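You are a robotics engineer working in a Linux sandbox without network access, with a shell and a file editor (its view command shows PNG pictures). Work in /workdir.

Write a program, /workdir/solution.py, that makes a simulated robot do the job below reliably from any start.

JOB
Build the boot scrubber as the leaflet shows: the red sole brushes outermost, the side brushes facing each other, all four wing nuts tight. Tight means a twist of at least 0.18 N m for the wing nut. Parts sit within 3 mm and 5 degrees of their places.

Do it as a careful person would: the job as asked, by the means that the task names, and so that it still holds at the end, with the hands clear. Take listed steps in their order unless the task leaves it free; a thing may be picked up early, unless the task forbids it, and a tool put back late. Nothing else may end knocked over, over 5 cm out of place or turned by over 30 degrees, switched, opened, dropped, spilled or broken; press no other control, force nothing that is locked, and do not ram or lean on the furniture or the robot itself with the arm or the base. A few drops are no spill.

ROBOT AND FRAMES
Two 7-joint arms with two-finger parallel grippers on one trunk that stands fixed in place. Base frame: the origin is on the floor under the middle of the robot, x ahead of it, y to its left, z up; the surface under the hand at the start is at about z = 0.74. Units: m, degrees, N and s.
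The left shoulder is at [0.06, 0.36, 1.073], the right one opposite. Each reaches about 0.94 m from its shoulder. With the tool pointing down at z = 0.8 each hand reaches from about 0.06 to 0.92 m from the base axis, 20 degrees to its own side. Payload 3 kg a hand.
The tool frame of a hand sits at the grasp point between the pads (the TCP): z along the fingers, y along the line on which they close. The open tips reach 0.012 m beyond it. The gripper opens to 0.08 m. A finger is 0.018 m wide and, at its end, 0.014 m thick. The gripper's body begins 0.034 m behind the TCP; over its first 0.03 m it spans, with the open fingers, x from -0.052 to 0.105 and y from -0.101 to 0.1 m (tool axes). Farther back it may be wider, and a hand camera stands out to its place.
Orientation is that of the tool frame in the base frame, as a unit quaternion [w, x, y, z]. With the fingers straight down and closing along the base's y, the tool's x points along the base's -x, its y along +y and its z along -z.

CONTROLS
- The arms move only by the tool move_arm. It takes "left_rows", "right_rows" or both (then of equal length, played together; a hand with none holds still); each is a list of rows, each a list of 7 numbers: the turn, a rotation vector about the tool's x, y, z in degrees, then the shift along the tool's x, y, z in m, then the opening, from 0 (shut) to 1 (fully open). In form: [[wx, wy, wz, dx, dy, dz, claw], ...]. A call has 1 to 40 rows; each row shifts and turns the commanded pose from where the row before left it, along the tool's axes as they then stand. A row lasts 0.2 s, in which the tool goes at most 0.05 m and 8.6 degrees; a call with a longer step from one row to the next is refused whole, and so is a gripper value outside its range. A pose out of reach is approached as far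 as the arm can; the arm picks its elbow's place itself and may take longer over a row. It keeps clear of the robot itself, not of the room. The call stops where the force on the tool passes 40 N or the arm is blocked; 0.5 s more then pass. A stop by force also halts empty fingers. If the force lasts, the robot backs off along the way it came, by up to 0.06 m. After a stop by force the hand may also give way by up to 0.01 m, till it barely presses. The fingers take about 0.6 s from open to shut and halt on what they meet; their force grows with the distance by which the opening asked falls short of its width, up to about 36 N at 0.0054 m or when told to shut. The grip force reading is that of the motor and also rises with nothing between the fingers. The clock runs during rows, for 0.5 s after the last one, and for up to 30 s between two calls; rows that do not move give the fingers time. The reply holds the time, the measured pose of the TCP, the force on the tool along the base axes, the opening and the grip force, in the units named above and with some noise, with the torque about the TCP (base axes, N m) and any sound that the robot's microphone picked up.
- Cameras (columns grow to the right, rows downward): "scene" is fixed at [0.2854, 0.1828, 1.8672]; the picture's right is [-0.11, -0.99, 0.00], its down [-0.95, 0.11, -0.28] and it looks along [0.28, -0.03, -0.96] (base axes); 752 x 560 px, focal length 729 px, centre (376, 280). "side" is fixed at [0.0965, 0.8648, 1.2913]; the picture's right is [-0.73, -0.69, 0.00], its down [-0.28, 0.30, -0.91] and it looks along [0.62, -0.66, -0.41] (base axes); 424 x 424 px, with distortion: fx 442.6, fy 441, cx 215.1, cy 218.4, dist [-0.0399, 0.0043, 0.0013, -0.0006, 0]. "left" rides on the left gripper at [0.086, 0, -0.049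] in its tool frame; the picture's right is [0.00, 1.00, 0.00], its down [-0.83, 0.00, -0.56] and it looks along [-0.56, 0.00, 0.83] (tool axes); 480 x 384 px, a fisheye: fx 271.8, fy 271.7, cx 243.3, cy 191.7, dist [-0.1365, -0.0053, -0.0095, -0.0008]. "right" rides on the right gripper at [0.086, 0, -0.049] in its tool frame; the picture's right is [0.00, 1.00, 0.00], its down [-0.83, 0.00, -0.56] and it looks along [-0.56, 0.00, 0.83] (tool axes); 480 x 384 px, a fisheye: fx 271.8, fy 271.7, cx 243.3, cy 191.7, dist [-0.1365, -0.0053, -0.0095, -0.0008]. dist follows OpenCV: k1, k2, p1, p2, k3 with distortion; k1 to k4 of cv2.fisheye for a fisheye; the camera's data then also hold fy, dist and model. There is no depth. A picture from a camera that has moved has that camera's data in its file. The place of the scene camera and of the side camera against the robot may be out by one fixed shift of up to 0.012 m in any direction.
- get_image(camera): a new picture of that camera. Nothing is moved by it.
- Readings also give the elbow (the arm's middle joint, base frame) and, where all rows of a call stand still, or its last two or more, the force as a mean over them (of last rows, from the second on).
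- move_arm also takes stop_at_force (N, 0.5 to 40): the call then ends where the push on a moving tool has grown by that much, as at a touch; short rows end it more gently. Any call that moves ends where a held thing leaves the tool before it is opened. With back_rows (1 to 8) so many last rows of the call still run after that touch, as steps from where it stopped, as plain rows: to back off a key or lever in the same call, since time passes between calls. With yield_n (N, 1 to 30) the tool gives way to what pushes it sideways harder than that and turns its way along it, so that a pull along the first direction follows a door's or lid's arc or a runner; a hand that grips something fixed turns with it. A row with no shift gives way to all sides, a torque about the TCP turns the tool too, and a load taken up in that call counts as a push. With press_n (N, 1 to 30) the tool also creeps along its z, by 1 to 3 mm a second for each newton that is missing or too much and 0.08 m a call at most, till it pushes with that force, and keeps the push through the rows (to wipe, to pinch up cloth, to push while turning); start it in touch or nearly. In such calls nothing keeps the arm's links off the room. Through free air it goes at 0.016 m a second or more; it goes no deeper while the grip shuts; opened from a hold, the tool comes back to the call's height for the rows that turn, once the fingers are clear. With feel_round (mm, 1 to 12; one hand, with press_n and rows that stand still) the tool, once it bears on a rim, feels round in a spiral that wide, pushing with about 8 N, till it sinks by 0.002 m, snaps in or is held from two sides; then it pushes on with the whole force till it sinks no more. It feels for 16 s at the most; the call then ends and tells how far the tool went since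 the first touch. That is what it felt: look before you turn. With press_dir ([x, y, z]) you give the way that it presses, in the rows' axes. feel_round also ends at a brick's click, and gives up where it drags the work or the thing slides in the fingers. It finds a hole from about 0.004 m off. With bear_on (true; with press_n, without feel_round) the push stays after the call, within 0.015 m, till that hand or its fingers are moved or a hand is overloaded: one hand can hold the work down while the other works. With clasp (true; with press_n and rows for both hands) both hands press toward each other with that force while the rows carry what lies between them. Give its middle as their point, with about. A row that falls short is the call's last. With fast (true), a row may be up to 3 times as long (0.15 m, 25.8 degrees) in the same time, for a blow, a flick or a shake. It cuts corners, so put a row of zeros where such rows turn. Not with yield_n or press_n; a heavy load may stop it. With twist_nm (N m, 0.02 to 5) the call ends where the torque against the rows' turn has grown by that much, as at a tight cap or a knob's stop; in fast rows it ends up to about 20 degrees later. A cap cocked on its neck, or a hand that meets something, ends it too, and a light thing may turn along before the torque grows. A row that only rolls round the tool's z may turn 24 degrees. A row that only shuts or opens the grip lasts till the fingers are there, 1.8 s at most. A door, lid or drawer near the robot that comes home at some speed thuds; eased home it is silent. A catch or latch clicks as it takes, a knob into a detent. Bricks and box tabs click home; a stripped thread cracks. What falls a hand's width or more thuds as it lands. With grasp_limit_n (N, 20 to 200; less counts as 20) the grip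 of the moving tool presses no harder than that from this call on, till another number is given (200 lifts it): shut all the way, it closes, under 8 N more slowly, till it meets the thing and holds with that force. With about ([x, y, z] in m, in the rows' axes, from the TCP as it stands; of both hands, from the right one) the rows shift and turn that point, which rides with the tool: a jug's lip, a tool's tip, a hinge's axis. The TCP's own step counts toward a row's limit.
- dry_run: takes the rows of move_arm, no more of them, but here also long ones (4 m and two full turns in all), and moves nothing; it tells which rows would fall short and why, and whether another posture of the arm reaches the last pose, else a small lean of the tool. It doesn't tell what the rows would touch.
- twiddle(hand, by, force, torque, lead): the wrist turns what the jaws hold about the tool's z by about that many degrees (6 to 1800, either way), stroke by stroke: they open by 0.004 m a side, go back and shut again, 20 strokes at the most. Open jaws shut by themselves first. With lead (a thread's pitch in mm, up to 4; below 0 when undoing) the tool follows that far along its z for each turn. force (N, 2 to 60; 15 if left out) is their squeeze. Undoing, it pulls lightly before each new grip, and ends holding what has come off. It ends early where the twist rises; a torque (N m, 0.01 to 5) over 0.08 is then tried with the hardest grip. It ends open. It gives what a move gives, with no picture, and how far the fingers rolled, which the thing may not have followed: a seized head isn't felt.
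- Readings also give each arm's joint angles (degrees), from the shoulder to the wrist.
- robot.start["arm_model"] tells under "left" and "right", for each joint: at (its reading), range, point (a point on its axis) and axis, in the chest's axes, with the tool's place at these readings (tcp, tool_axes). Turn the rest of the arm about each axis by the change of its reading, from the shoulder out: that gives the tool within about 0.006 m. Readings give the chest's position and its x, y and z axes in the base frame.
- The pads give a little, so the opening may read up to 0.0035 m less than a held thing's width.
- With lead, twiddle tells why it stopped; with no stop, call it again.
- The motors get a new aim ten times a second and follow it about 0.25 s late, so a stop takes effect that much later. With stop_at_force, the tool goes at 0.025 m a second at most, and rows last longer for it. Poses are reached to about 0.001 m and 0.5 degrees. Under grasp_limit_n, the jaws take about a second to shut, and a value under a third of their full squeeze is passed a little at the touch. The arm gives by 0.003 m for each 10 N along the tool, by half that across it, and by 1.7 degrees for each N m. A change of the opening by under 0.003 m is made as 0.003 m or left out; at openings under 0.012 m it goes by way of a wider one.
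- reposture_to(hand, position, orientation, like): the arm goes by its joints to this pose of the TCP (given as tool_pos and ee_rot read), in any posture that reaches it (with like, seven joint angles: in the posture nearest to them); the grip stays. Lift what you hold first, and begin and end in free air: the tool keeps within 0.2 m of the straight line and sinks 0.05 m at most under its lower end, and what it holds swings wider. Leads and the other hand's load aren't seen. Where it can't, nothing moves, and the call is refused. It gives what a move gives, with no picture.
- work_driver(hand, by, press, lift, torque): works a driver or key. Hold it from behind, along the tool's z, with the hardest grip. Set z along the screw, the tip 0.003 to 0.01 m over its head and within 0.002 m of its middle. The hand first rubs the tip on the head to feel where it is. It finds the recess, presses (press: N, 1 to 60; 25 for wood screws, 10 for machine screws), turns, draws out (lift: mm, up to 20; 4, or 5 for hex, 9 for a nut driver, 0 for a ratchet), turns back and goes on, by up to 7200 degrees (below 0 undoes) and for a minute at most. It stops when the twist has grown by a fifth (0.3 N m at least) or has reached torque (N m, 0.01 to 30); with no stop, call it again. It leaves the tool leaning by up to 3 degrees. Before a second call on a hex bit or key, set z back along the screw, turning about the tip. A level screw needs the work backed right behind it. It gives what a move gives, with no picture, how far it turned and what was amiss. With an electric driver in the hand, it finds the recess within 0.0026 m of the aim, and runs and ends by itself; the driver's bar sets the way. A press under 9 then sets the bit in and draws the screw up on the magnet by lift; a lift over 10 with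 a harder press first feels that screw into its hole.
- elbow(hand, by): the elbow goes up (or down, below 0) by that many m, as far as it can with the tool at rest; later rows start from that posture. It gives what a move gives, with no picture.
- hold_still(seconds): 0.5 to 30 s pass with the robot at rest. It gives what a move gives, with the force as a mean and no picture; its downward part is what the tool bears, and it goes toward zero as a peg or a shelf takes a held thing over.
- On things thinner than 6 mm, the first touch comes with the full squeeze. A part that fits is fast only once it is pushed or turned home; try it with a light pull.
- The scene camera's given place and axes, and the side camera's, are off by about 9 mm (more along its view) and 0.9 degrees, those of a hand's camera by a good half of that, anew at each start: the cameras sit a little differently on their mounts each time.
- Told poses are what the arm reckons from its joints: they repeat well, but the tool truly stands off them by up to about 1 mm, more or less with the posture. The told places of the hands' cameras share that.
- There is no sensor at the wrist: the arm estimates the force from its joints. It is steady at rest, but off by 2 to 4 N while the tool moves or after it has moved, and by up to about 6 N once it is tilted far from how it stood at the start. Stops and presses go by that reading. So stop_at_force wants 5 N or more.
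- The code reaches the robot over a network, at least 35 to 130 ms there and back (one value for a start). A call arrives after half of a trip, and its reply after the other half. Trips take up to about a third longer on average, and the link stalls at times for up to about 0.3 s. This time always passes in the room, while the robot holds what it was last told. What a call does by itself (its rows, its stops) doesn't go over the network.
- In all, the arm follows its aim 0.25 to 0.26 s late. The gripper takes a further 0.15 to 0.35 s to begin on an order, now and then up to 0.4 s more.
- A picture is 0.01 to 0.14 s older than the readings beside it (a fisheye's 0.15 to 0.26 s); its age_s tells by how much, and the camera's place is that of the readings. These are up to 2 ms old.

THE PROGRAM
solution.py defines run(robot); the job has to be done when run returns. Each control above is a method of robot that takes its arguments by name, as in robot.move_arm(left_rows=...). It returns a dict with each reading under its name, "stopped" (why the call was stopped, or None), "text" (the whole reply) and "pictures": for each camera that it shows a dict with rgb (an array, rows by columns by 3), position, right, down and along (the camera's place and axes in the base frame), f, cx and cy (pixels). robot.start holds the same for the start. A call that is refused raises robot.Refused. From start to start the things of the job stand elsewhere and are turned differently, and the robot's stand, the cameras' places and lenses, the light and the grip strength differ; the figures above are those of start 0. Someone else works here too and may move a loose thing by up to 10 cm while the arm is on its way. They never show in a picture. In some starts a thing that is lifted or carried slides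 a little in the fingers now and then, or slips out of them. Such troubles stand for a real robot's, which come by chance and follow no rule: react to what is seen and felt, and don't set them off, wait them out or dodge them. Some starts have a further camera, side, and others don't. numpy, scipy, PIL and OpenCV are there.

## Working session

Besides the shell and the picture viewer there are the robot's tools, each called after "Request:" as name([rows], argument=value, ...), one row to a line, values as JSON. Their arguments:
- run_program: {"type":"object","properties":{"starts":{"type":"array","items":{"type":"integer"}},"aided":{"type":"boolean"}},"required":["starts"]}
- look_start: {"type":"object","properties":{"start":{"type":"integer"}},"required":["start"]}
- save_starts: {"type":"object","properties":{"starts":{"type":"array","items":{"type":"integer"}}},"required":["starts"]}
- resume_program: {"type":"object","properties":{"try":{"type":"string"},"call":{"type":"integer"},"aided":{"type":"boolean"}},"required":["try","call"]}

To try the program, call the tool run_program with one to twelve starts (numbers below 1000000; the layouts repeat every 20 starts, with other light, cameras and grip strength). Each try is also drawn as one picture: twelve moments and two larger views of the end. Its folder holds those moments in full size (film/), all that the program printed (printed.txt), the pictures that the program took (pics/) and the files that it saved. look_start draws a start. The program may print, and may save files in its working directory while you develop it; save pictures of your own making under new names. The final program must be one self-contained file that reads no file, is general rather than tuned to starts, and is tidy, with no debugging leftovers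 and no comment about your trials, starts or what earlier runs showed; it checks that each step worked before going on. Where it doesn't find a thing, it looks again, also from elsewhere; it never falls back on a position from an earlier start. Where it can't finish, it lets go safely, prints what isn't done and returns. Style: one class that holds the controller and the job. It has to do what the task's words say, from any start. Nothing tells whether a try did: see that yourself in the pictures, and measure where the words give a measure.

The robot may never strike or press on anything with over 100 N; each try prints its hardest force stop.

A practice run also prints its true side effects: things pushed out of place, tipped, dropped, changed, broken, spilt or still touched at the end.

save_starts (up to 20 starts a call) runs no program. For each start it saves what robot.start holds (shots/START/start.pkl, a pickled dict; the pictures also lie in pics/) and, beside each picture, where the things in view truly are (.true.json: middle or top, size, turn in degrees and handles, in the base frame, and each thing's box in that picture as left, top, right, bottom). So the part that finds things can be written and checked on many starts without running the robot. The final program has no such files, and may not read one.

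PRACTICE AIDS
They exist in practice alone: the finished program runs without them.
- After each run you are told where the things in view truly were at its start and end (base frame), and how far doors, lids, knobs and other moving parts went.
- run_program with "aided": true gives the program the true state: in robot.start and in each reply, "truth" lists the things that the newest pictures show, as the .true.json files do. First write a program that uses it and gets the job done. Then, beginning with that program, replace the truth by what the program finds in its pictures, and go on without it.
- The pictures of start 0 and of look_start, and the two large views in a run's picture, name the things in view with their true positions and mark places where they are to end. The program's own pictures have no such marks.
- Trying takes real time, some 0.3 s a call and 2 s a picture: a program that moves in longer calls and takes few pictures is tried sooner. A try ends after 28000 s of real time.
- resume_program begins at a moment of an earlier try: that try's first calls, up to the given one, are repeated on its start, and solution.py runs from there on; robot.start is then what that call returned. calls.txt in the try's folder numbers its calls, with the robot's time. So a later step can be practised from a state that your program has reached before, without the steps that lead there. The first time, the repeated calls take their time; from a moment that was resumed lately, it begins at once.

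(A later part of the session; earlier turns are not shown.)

View /workdir/v/a.png

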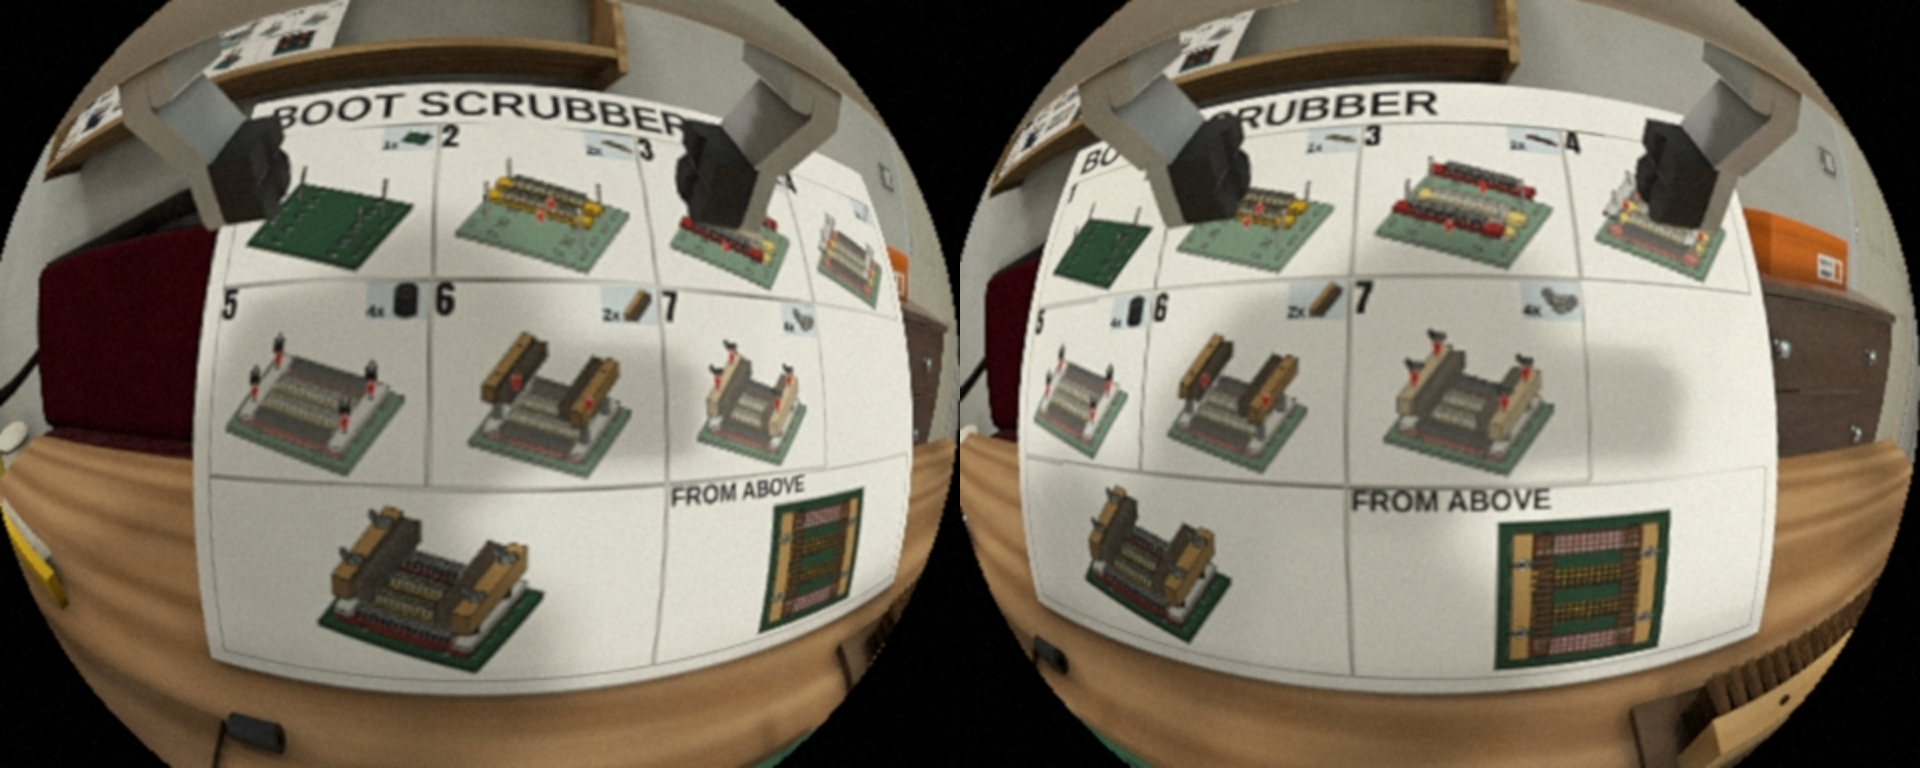

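View /workdir/v/b.png

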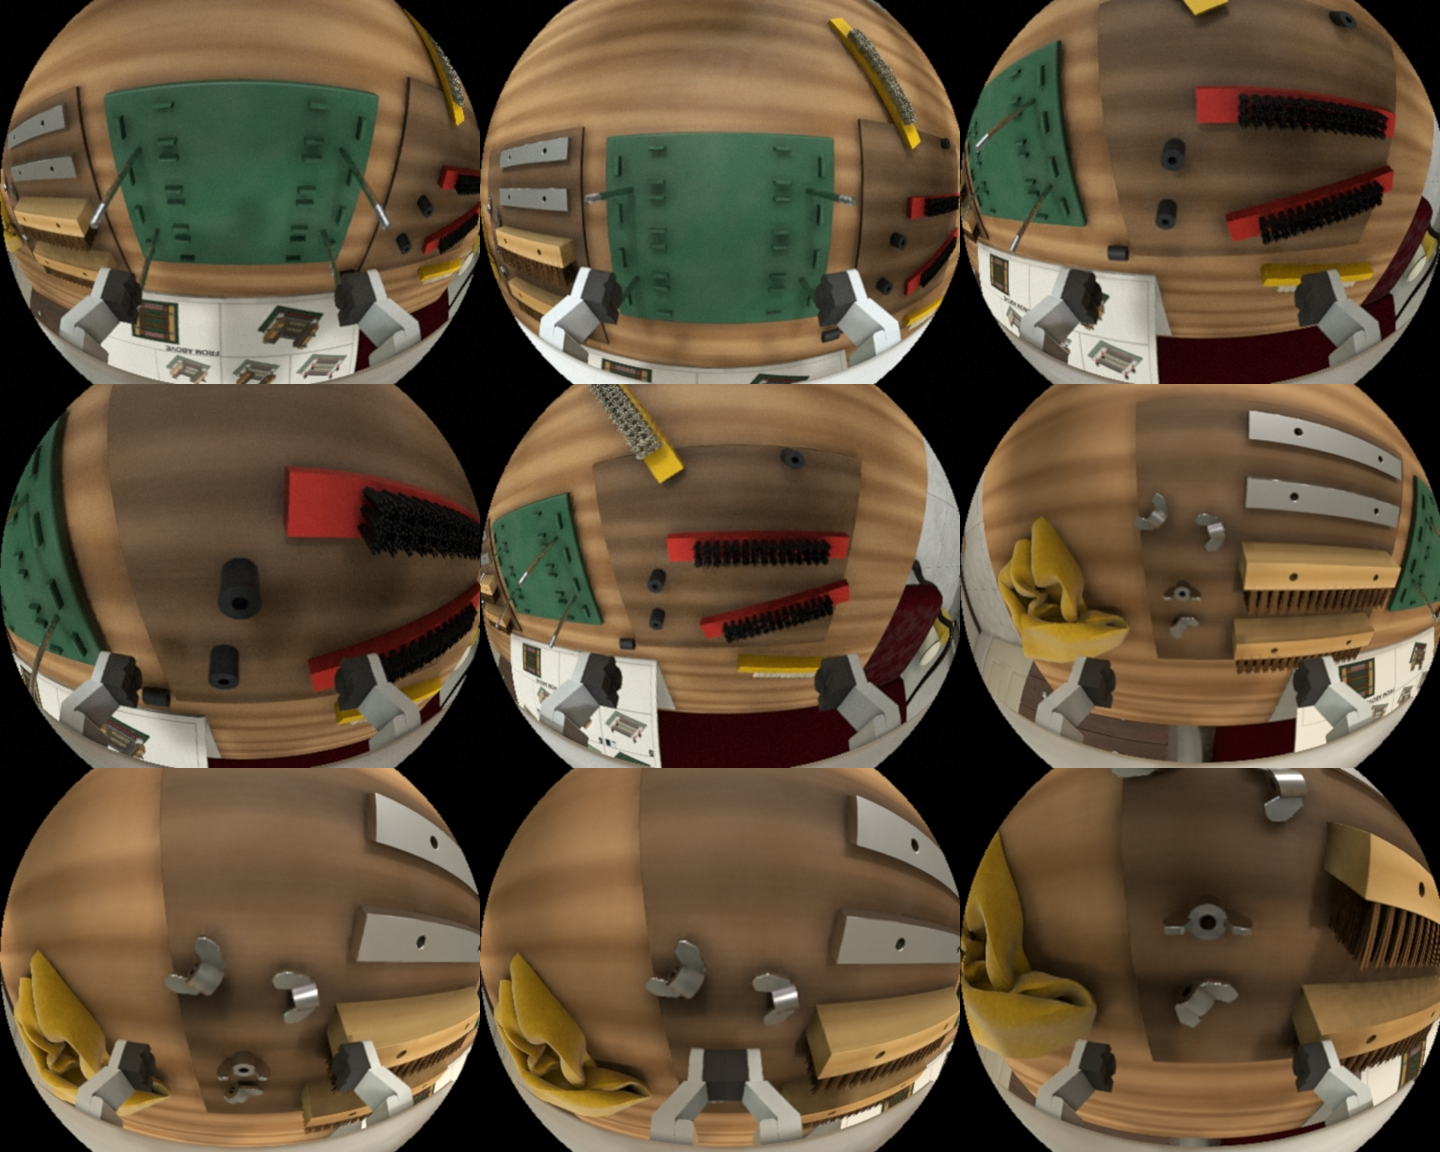

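```bash
cd /workdir; cat > tools/ctl0.py <<'E'
import numpy as np, time, os, pickle, sys
from scipy.spatial.transform import Rotation as Rot
def qR(q): return Rot.from_quat([q[1],q[2],q[3],q[0]]).as_matrix()
DOWN=np.diag([-1.,1,-1])
def Rz(a): return Rot.from_euler('z',a,degrees=True).as_matrix()
def Ry(a): return Rot.from_euler('y',a,degrees=True).as_matrix()
def Rx(a): return Rot.from_euler('x',a,degrees=True).as_matrix()
CAM=np.array([.086,0,-.049])
class C:
    def __init__(s,robot):
        s.r=robot; s.last=robot.start; s.log=[]; s.claw={'left':1,'right':1}
        s.cmd={h:s.pose(h) for h in('left','right')}
    def pose(s,h): return np.array(s.last[h+'_tool_pos']),qR(s.last[h+'_ee_rot'])
    def go(s,h,p,R,claw=None,meas=False,still=0,quiet=False,step=.045,**k):
        if claw is None: claw=s.claw[h]
        s.claw[h]=claw
        p0,R0=s.pose(h) if meas else s.cmd[h]; p=np.array(p,float)
        rv=Rot.from_matrix(R0.T@R).as_rotvec(degrees=True)
        n=int(max(np.linalg.norm(p-p0)/step,np.linalg.norm(rv)/8,0))+1
        rows=[];Rc=R0
        for i in range(n):
            rows.append(list(rv/n)+list(Rc.T@(p-p0)/n)+[claw])
            Rc=Rc@Rot.from_rotvec(rv/n,degrees=True).as_matrix()
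        rows+=[[0]*6+[claw]]*still
        t=time.time()
        s.last=s.r.move_arm(**{h+'_rows':[[float(x) for x in r] for r in rows]},**k)
        p1,R1=s.pose(h); s.cmd[h]=(p,R)
        if s.last['stopped']: s.cmd[h]=(p1,R1)
        if not quiet: print('go',h,n,np.round(p*1000,1),'err',np.round((p1-p)*1000,1),np.round(Rot.from_matrix(R1@R.T).as_rotvec(degrees=True),2),s.last['stopped'],'F',s.last[h+'_contact_force'],'w',s.last[h+'_width'],'t',round(time.time()-t,2),s.last['clock'])
    def pic(s,c,tag=''):
        r=s.r.get_image(camera=c)
        d=dict(r['pictures'][c]); d.update(cam=c,tag=tag,truth=r.get('truth'),read={k:v for k,v in s.last.items() if k not in('pictures','truth','text')})
        s.log.append(d)
        return d
    def save(s): pickle.dump(s.log,open('log.pkl','wb'))
E
cat > solution.py <<'E'
import sys; sys.path.insert(0,'/workdir/tools')
from ctl0 import *
def run(robot):
    c=C(robot)
    h='right'
    p=np.array([0.55,-0.2,1.0])
    for q in [p,p+[.1,0,0],p,p+[0,.1,0],p,p+[0,0,-.1],p]: c.go(h,q,DOWN)
    for i in range(3): c.go(h,p,DOWN)
    for i in range(1,6): c.go(h,p+[.0002*i,0,0],DOWN)
    for i in range(1,6): c.go(h,p+[.001-.0002*i,0,0],DOWN)
    for i in range(1,4): c.go(h,p+[0,.0003*i,0],DOWN)
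    for i in range(1,4): c.go(h,p,Rz(.2*i)@DOWN)
    c.go(h,p+[0,0,-.1],DOWN,still=4)
    c.go(h,p,DOWN,still=4)
    print(robot.dry_run(right_rows=[[0,0,0,-.5,0,0,1]])['text'])
    r=robot.dry_run(right_rows=[[0,0,0,-.1,0,0,1],[0,0,170,0,0,0,1]]); print(r)
    # the left camera looks at the right gripper from the side
    c.go('right',[.50,-.08,.95],DOWN)
    c.go('left',[.50,.16,1.05],Rz(-90)@DOWN)
    Rl=Rz(-90)@Ry(-56)@DOWN
    c.go('left',[.50,.10,1.02],Rl); c.pic('left')
    c.go('right',[.50,-.08,.95],Rz(90)@DOWN); c.pic('left')
    c.go('right',[.50,-.08,.95],Rz(90)@DOWN,.3); c.go('right',[.50,-.08,.95],Rz(90)@DOWN,.3); c.pic('left')
    c.go('right',[.50,-.08,.95],DOWN)
    c.go('right',[.50,-.08,.95],Rz(-90)@DOWN); c.pic('left')
    print(c.last['text'])
    c.save()
E
```

```text
(no output)
```

Request:
run_program(starts=[2], aided=true)

```text
start 2: the program ran to its end; ended at 50 s after 42 calls; force stops 0; side effects: none; picture: runs/003_start2/film.png
truly, at the start (base frame, m): scrubber base middle [0.626, 0.01, 0.795], turned -96.0 degrees; stiff sole brush middle [0.678, 0.337, 0.765], turned -90.0 degrees; soft sole brush middle [0.478, 0.327, 0.762], turned 149.0 degrees; soft sole brush middle [0.744, 0.337, 0.765], turned -90.0 degrees; stiff sole brush middle [0.612, 0.337, 0.765], turned -90.0 degrees; clamp bar middle [0.534, -0.235, 0.754], turned 0.0 degrees; side brush middle [0.662, -0.235, 0.767], turned 0.0 degrees; clamp bar middle [0.59, -0.235, 0.754], turned 0.0 degrees; side brush middle [0.748, -0.235, 0.767], turned 0.0 degrees; spacer middle [0.546, 0.197, 0.76], turned -90.0 degrees; spacer middle [0.644, 0.208, 0.76], turned 54.0 degrees; spacer middle [0.707, 0.201, 0.76], turned -18.0 degrees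; spacer middle [0.796, 0.175, 0.749], turned 92.0 degrees; wing nut middle [0.785, -0.384, 0.756], turned -158.0 degrees; wing nut middle [0.617, -0.37, 0.758], turned -90.0 degrees; wing nut middle [0.683, -0.37, 0.758], turned -90.0 degrees
truly, at the end (base frame, m): scrubber base middle [0.626, 0.01, 0.795], turned -96.0 degrees; stiff sole brush middle [0.678, 0.337, 0.765], turned -90.0 degrees; soft sole brush middle [0.478, 0.327, 0.762], turned 149.0 degrees; soft sole brush middle [0.744, 0.337, 0.765], turned -90.0 degrees; stiff sole brush middle [0.612, 0.337, 0.765], turned -90.0 degrees; clamp bar middle [0.534, -0.235, 0.754], turned 0.0 degrees; side brush middle [0.662, -0.235, 0.767], turned 0.0 degrees; clamp bar middle [0.59, -0.235, 0.754], turned 0.0 degrees; side brush middle [0.748, -0.235, 0.767], turned 0.0 degrees; spacer middle [0.546, 0.197, 0.76], turned -90.0 degrees; spacer middle [0.644, 0.208, 0.76], turned 54.0 degrees; spacer middle [0.707, 0.201, 0.76], turned -18.0 degrees; spacer middle [0.796, 0.175, 0.749], turned 92.0 degrees; wing nut middle [0.785, -0.384, 0.756], turned -158.0 degrees; wing nut middle [0.617, -0.37, 0.758], turned -90.0 degrees; wing nut middle [0.683, -0.37, 0.758], turned -90.0 degrees
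76], 'size': [0.018, 0.017, 0.022], 'yaw': 54.0, 'tilt': 0, 'foot_top_z': [0.749, 0.771]}, {'name': 'spacer', 'centre': [0.707, 0.201, 0.76], 'size': [0.018, 0.017, 0.022], 'yaw': -18.0, 'tilt': 0, 'foot_top_z': [0.749, 0.771]}, {'name': 'spacer', 'centre': [0.796, 0.175, 0.749], 'size': [0.018, 0.017, 0.022], 'yaw': 92.0, 'tilt': 90, 'foot_top_z': [0.737, 0.76]}, {'name': 'wing nut', 'centre': [0.785, -0.384, 0.756], 'size': [0.034, 0.014, 0.019], 'yaw': -158.0, 'tilt': 90, 'foot_top_z': [0.749, 0.763]}, {'name': 'wing nut', 'centre': [0.617, -0.37, 0.758], 'size': [0.034, 0.014, 0.019], 'yaw': -90.0, 'tilt': 0, 'foot_top_z': [0.749, 0.768]}, {'name': 'wing nut', 'centre': [0.683, -0.37, 0.758], 'size': [0.034, 0.014, 0.019], 'yaw': -90.0, 'tilt': 0, 'foot_top_z': [0.749, 0.768]}], 'pictures': {}}
go right 4 [500. -80. 950.] err [ 0.1 -1.3 -0.4] [0.11 0.   0.  ] None F [-1.4, -1.0, 2.2] w 0.08 t 1.77 29.8
go left 12 [ 500.  160. 1050.] err [-0.3 -1.   0.6] [-0.08 -0.24 -0.4 ] None F [1.5, -0.4, 0.4] w 0.08 t 2.1 32.8
go left 7 [ 500.  100. 1020.] err [-0.2 -1.   1. ] [-0.1  -0.29 -0.03] None F [0.5, 0.7, 0.5] w 0.08 t 2.36 34.9
go right 12 [500. -80. 950.] err [-0.3 -1.1  0.7] [-0.08  0.24  0.  ] None F [-1.3, 0.9, 2.0] w 0.08 t 3.11 38.7
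go right 1 [500. -80. 950.] err [-0.6  0.   0.3] [-0.08  0.24 -0.16] None F [-1.4, 0.5, 1.2] w 0.0242 t 1.55 40.5
go right 1 [500. -80. 950.] err [-0.6  0.   0.4] [-0.08  0.24 -0.16] None F [-1.3, 0.4, 1.2] w 0.0242 t 0.66 41.3
go right 12 [500. -80. 950.] err [-0.5  0.1  0.6] [ 0.11 -0.11 -0.11] None F [0.5, 0.6, 1.7] w 0.0242 t 2.75 44.4
go right 12 [500. -80. 950.] err [-0.6 -0.5  0.4] [ 0.08  0.08 -0.16] None F [0.1, -0.3, 1.0] w 0.0242 t 3.84 49.5
clock: 49.5
left_tool_pos: [0.4999, 0.0992, 1.0208]
left_ee_rot: [0.333, 0.625, 0.623, -0.332]
left_contact_force: [1.7, 1.5, -1.4]
left_ft_torque: [-0.55, 0.15, 0.01]
left_width: 0.08
left_grasp_force: 0.1
left_joint angles: [22.3, -4.4, -4.5, 139.9, 74.8, 54.6, -125.4]
left_elbow: [0.1159, 0.344, 1.394]
right_tool_pos: [0.4994, -0.0805, 0.9504]
right_ee_rot: [-0.001, 0.708, 0.706, 0.0]
right_contact_force: [0.1, -0.3, 1.0]
right_ft_torque: [0.11, -0.17, 0.09]
right_width: 0.0242
right_grasp_force: 0.0
right_joint angles: [112.7, 37.8, -84.2, 128.5, 46.6, 57.3, 90.6]
right_elbow: [0.0588, -0.1439, 1.3183]
right joints allow a turn about the tool's z of: [40.0, -320.0]
chest position: [-0.0001, 0.0002, 1.073]
chest axes: [[1.0, 0.0, 0.0], [0.0, 1.0, 0.0], [0.0, 0.0, 1.0]]
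```

```bash
cd /workdir; head -27 runs/003_start2/printed.txt | cut -c1-330; python3 -c "
import pickle,cv2,numpy as np
L=pickle.load(open('runs/003_start2/log.pkl','rb'))
ims=[r['rgb'][::-1,::-1,::-1] for r in L]
up=lambda im:cv2.resize(im,None,fx=1.6,fy=1.6,interpolation=cv2.INTER_CUBIC)
ims=[up(i) for i in ims]
cv2.imwrite('v/b.png',np.vstack([np.hstack(ims[0:2]),np.hstack(ims[2:4])]))
"
```

```text
go right 2 [ 550. -200. 1000.] err [-0.2 -0.6 -0.1] [ 0.   -0.11  0.  ] None F [-0.4, -0.4, 1.6] w 0.08 t 1.31 1.0
go right 3 [ 650. -200. 1000.] err [-0.5 -0.4  0.3] [0.   0.23 0.11] None F [-0.4, 0.9, 1.8] w 0.08 t 1.03 2.2
go right 3 [ 550. -200. 1000.] err [-0.2 -0.6 -0.7] [ 0.   -0.23  0.  ] None F [-0.2, 1.7, 2.5] w 0.08 t 0.83 3.4
go right 3 [ 550. -100. 1000.] err [-0.6 -0.4  0.3] [-0.23  0.11  0.  ] None F [-2.3, 0.5, 1.7] w 0.08 t 1.2 4.6
go right 3 [ 550. -200. 1000.] err [-0.4 -0.4  0.2] [0.23 0.   0.11] None F [-1.6, -0.3, 2.9] w 0.08 t 1.58 5.8
go right 3 [ 550. -200.  900.] err [-0.2 -0.3  0.7] [0.   0.11 0.11] None F [-1.2, 0.9, 1.8] w 0.08 t 1.59 7.0
go right 3 [ 550. -200. 1000.] err [-0.8  0.   0. ] [0.   0.   0.11] None F [0.0, 0.4, 0.9] w 0.08 t 1.08 8.2
go right 1 [ 550. -200. 1000.] err [-0.3  0.   0.3] [0.   0.   0.11] None F [0.1, 0.1, 2.2] w 0.08 t 0.53 9.0
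go right 1 [ 550. -200. 1000.] err [-0.3  0.   0.2] [0.   0.   0.11] None F [0.1, 0.0, 2.1] w 0.08 t 0.71 9.8
go right 1 [ 550. -200. 1000.] err [-0.3  0.   0.2] [0. 0. 0.] None F [0.0, 0.0, 2.0] w 0.08 t 0.78 10.6
go right 1 [ 550.2 -200.  1000. ] err [-0.5  0.   0.2] [0. 0. 0.] None F [0.1, -0.1, 2.0] w 0.08 t 0.76 11.4
go right 1 [ 550.4 -200.  1000. ] err [-0.7  0.   0.2] [0. 0. 0.] None F [0.1, 0.2, 2.1] w 0.08 t 1.04 12.2
go right 1 [ 550.6 -200.  1000. ] err [-0.1 -0.7  0.3] [0.   0.11 0.  ] None F [0.7, 0.0, 1.2] w 0.08 t 0.79 13.0
go right 1 [ 550.8 -200.  1000. ] err [-0.4 -0.6  0.4] [0. 0. 0.] None F [0.9, 0.2, 1.3] w 0.08 t 0.49 13.8
go right 1 [ 551. -200. 1000.] err [-0.6 -0.6  0.3] [0. 0. 0.] None F [0.8, 0.0, 1.5] w 0.08 t 0.5 14.6
go right 1 [ 550.8 -200.  1000. ] err [-0.4 -0.6  0.3] [0. 0. 0.] None F [0.9, 0.1, 1.4] w 0.08 t 0.53 15.4
go right 1 [ 550.6 -200.  1000. ] err [-0.2 -0.6  0.4] [0. 0. 0.] None F [0.8, 0.1, 1.5] w 0.08 t 0.52 16.2
go right 1 [ 550.4 -200.  1000. ] err [ 0.  -0.6  0.3] [0. 0. 0.] None F [1.0, 0.3, 1.3] w 0.08 t 0.63 17.0
go right 1 [ 550.2 -200.  1000. ] err [ 0.2 -0.6  0.3] [0. 0. 0.] None F [0.7, 0.2, 1.5] w 0.08 t 0.94 17.9
go right 1 [ 550. -200. 1000.] err [-0.5  0.   0.1] [0.   0.   0.11] None F [0.9, 0.8, 1.4] w 0.08 t 0.73 18.6
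go right 1 [ 550.  -199.7 1000. ] err [-0.5 -0.4  0. ] [0. 0. 0.] None F [0.9, 0.8, 1.3] w 0.08 t 0.52 19.4
go right 1 [ 550.  -199.4 1000. ] err [-0.5 -0.7  0.1] [0. 0. 0.] None F [1.0, 0.7, 1.3] w 0.08 t 0.7 20.3
go right 1 [ 550.  -199.1 1000. ] err [-0.1  0.1  0. ] [0. 0. 0.] None F [0.7, 0.7, 1.8] w 0.08 t 0.51 21.1
go right 1 [ 550. -200. 1000.] err [-0.6 -0.1  0.4] [ 0.   0.  -0.2] None F [0.8, 0.6, 1.9] w 0.08 t 0.54 21.9
go right 1 [ 550. -200. 1000.] err [-0.6 -0.1  0.4] [0.   0.   0.17] None F [0.7, 0.8, 1.6] w 0.08 t 0.52 22.7
go right 1 [ 550. -200. 1000.] err [-0.6  0.   0.4] [ 0.    0.   -0.03] None F [0.6, 0.8, 1.5] w 0.08 t 0.86 23.5
go right 3 [ 550. -200.  900.] err [-0.6 -0.9  0.3] [0.   0.34 0.  ] None F [-1.3, 1.6, 3.4] w 0.08 t 1.2 25.5
```

View /workdir/v/b.png

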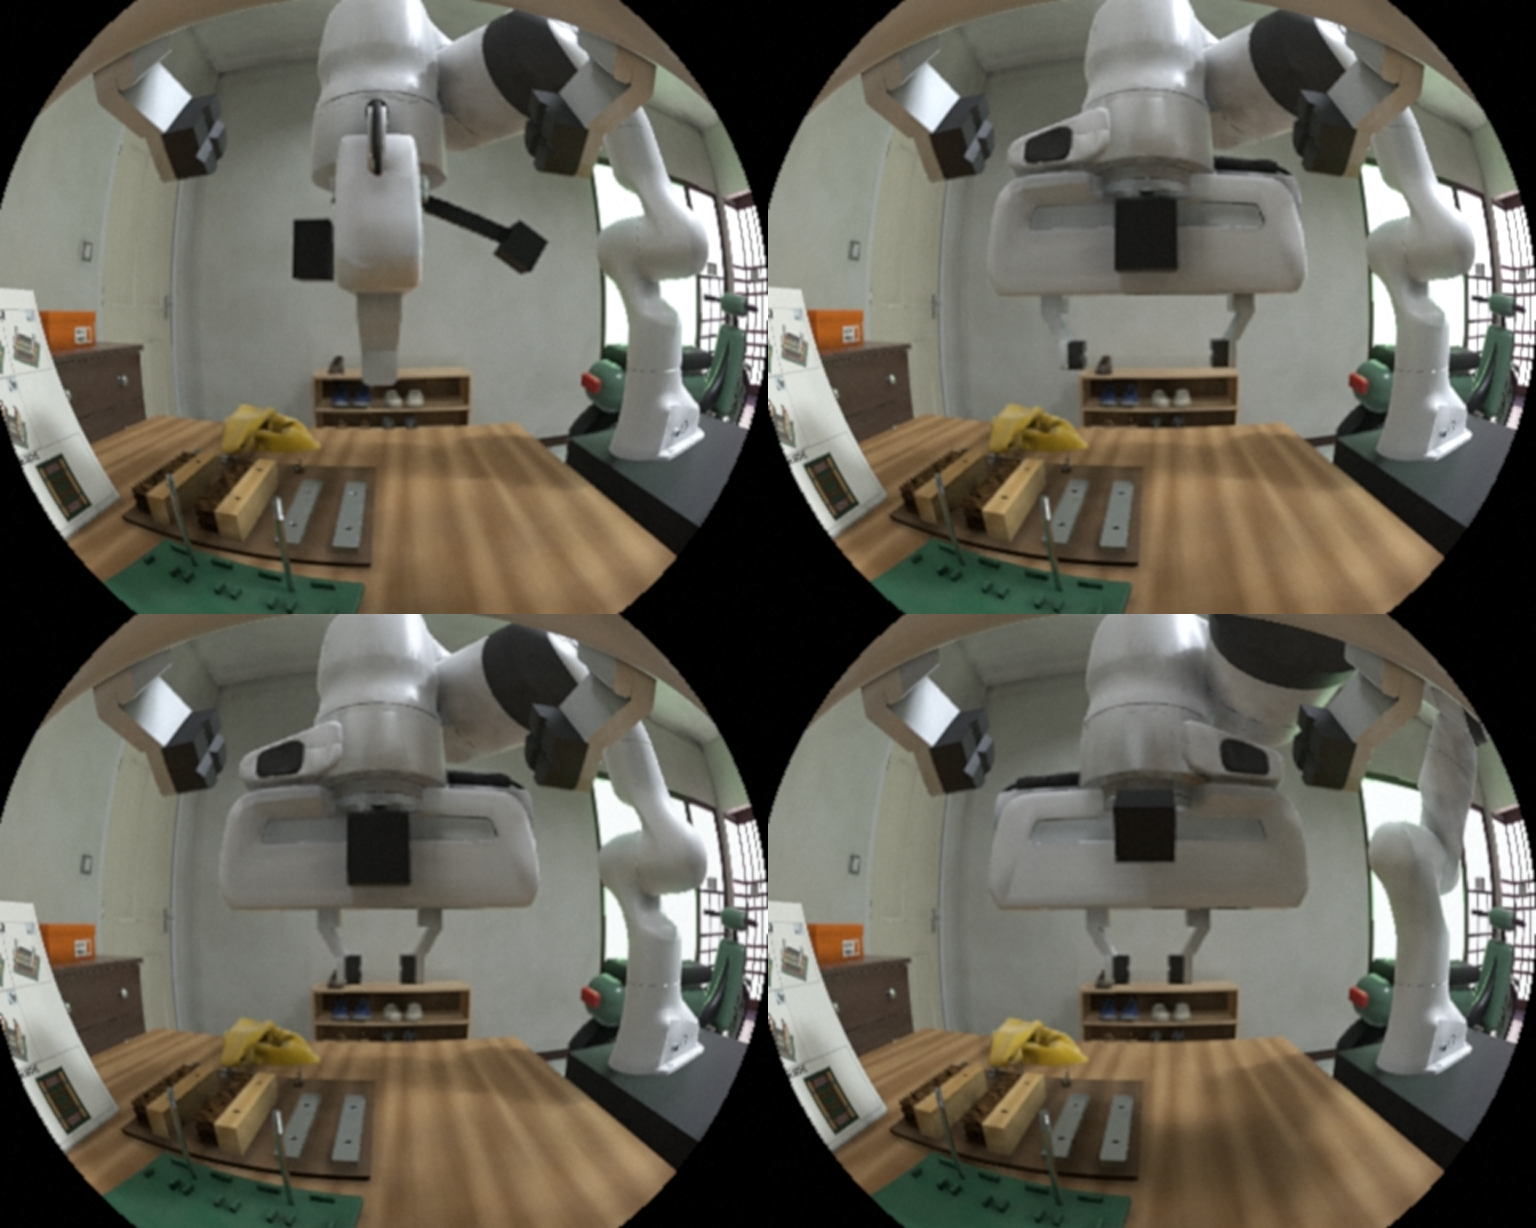

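```bash
cd /workdir; cat > solution.py <<'E'
import sys; sys.path.insert(0,'/workdir/tools')
from ctl0 import *
def view(c,h,target,dist,yaw,pitch,tag,off=0,claw=None):
    R=Rz(yaw)@Ry(pitch)@DOWN
    a=np.radians(34.2+off)
    along=R@np.array([-np.sin(a),0,np.cos(a)])
    p=np.array(target)-along*dist-R@CAM
    c.go(h,p,R,claw,still=2); return c.pic(h,tag)
def run(robot):
    c=C(robot)
    T=robot.start['truth']
    b=np.array([t for t in T if t['name']=='scrubber base'][0]['centre']); b[2]=.75
    park={'left':[.42,.45,1.05],'right':[.42,-.45,1.05]}
    for h in park: c.go(h,park[h],DOWN)
    c.pic('scene','scene')
    for h,s in (('left',1),('right',-1)):
        for x,y in ((.55,.42),(.80,.42),(.78,.12),(.55,.12)):
            view(c,h,[x,s*y,.74],.33,0,20,'survey')
        for yaw,pitch,d in ((0,0,.24),(0,30,.24),(-60,5,.24),(70,5,.24),(140,5,.24)):
            view(c,h,b,d,yaw,pitch,'calib',-5)
        c.go(h,c.cmd[h][0],Rz(70)@DOWN)
        c.go(h,[.5,s*.3,.98],DOWN)
        names=('spacer','soft sole brush') if s>0 else ('wing nut',)
        for t in T:
            if t['name'] in names:
                p=np.array(t['centre'])
                d=.14 if 'brush' not in t['name'] else .2
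                view(c,h,p,d,0,15,t['name'],-10)
                view(c,h,p,d,s*45,0,t['name'],0)
        if s<0:
            for n in ('clamp bar','side brush'):
                t=[t for t in T if t['name']==n][-1]
                view(c,h,t['centre'],.17,0,15,n,-5)
                view(c,h,t['centre'],.17,70,0,n,0)
            c.go(h,[.5,s*.3,.98],DOWN)
        c.go(h,park[h],DOWN)
    c.save()
E
```

```text
(no output)
```

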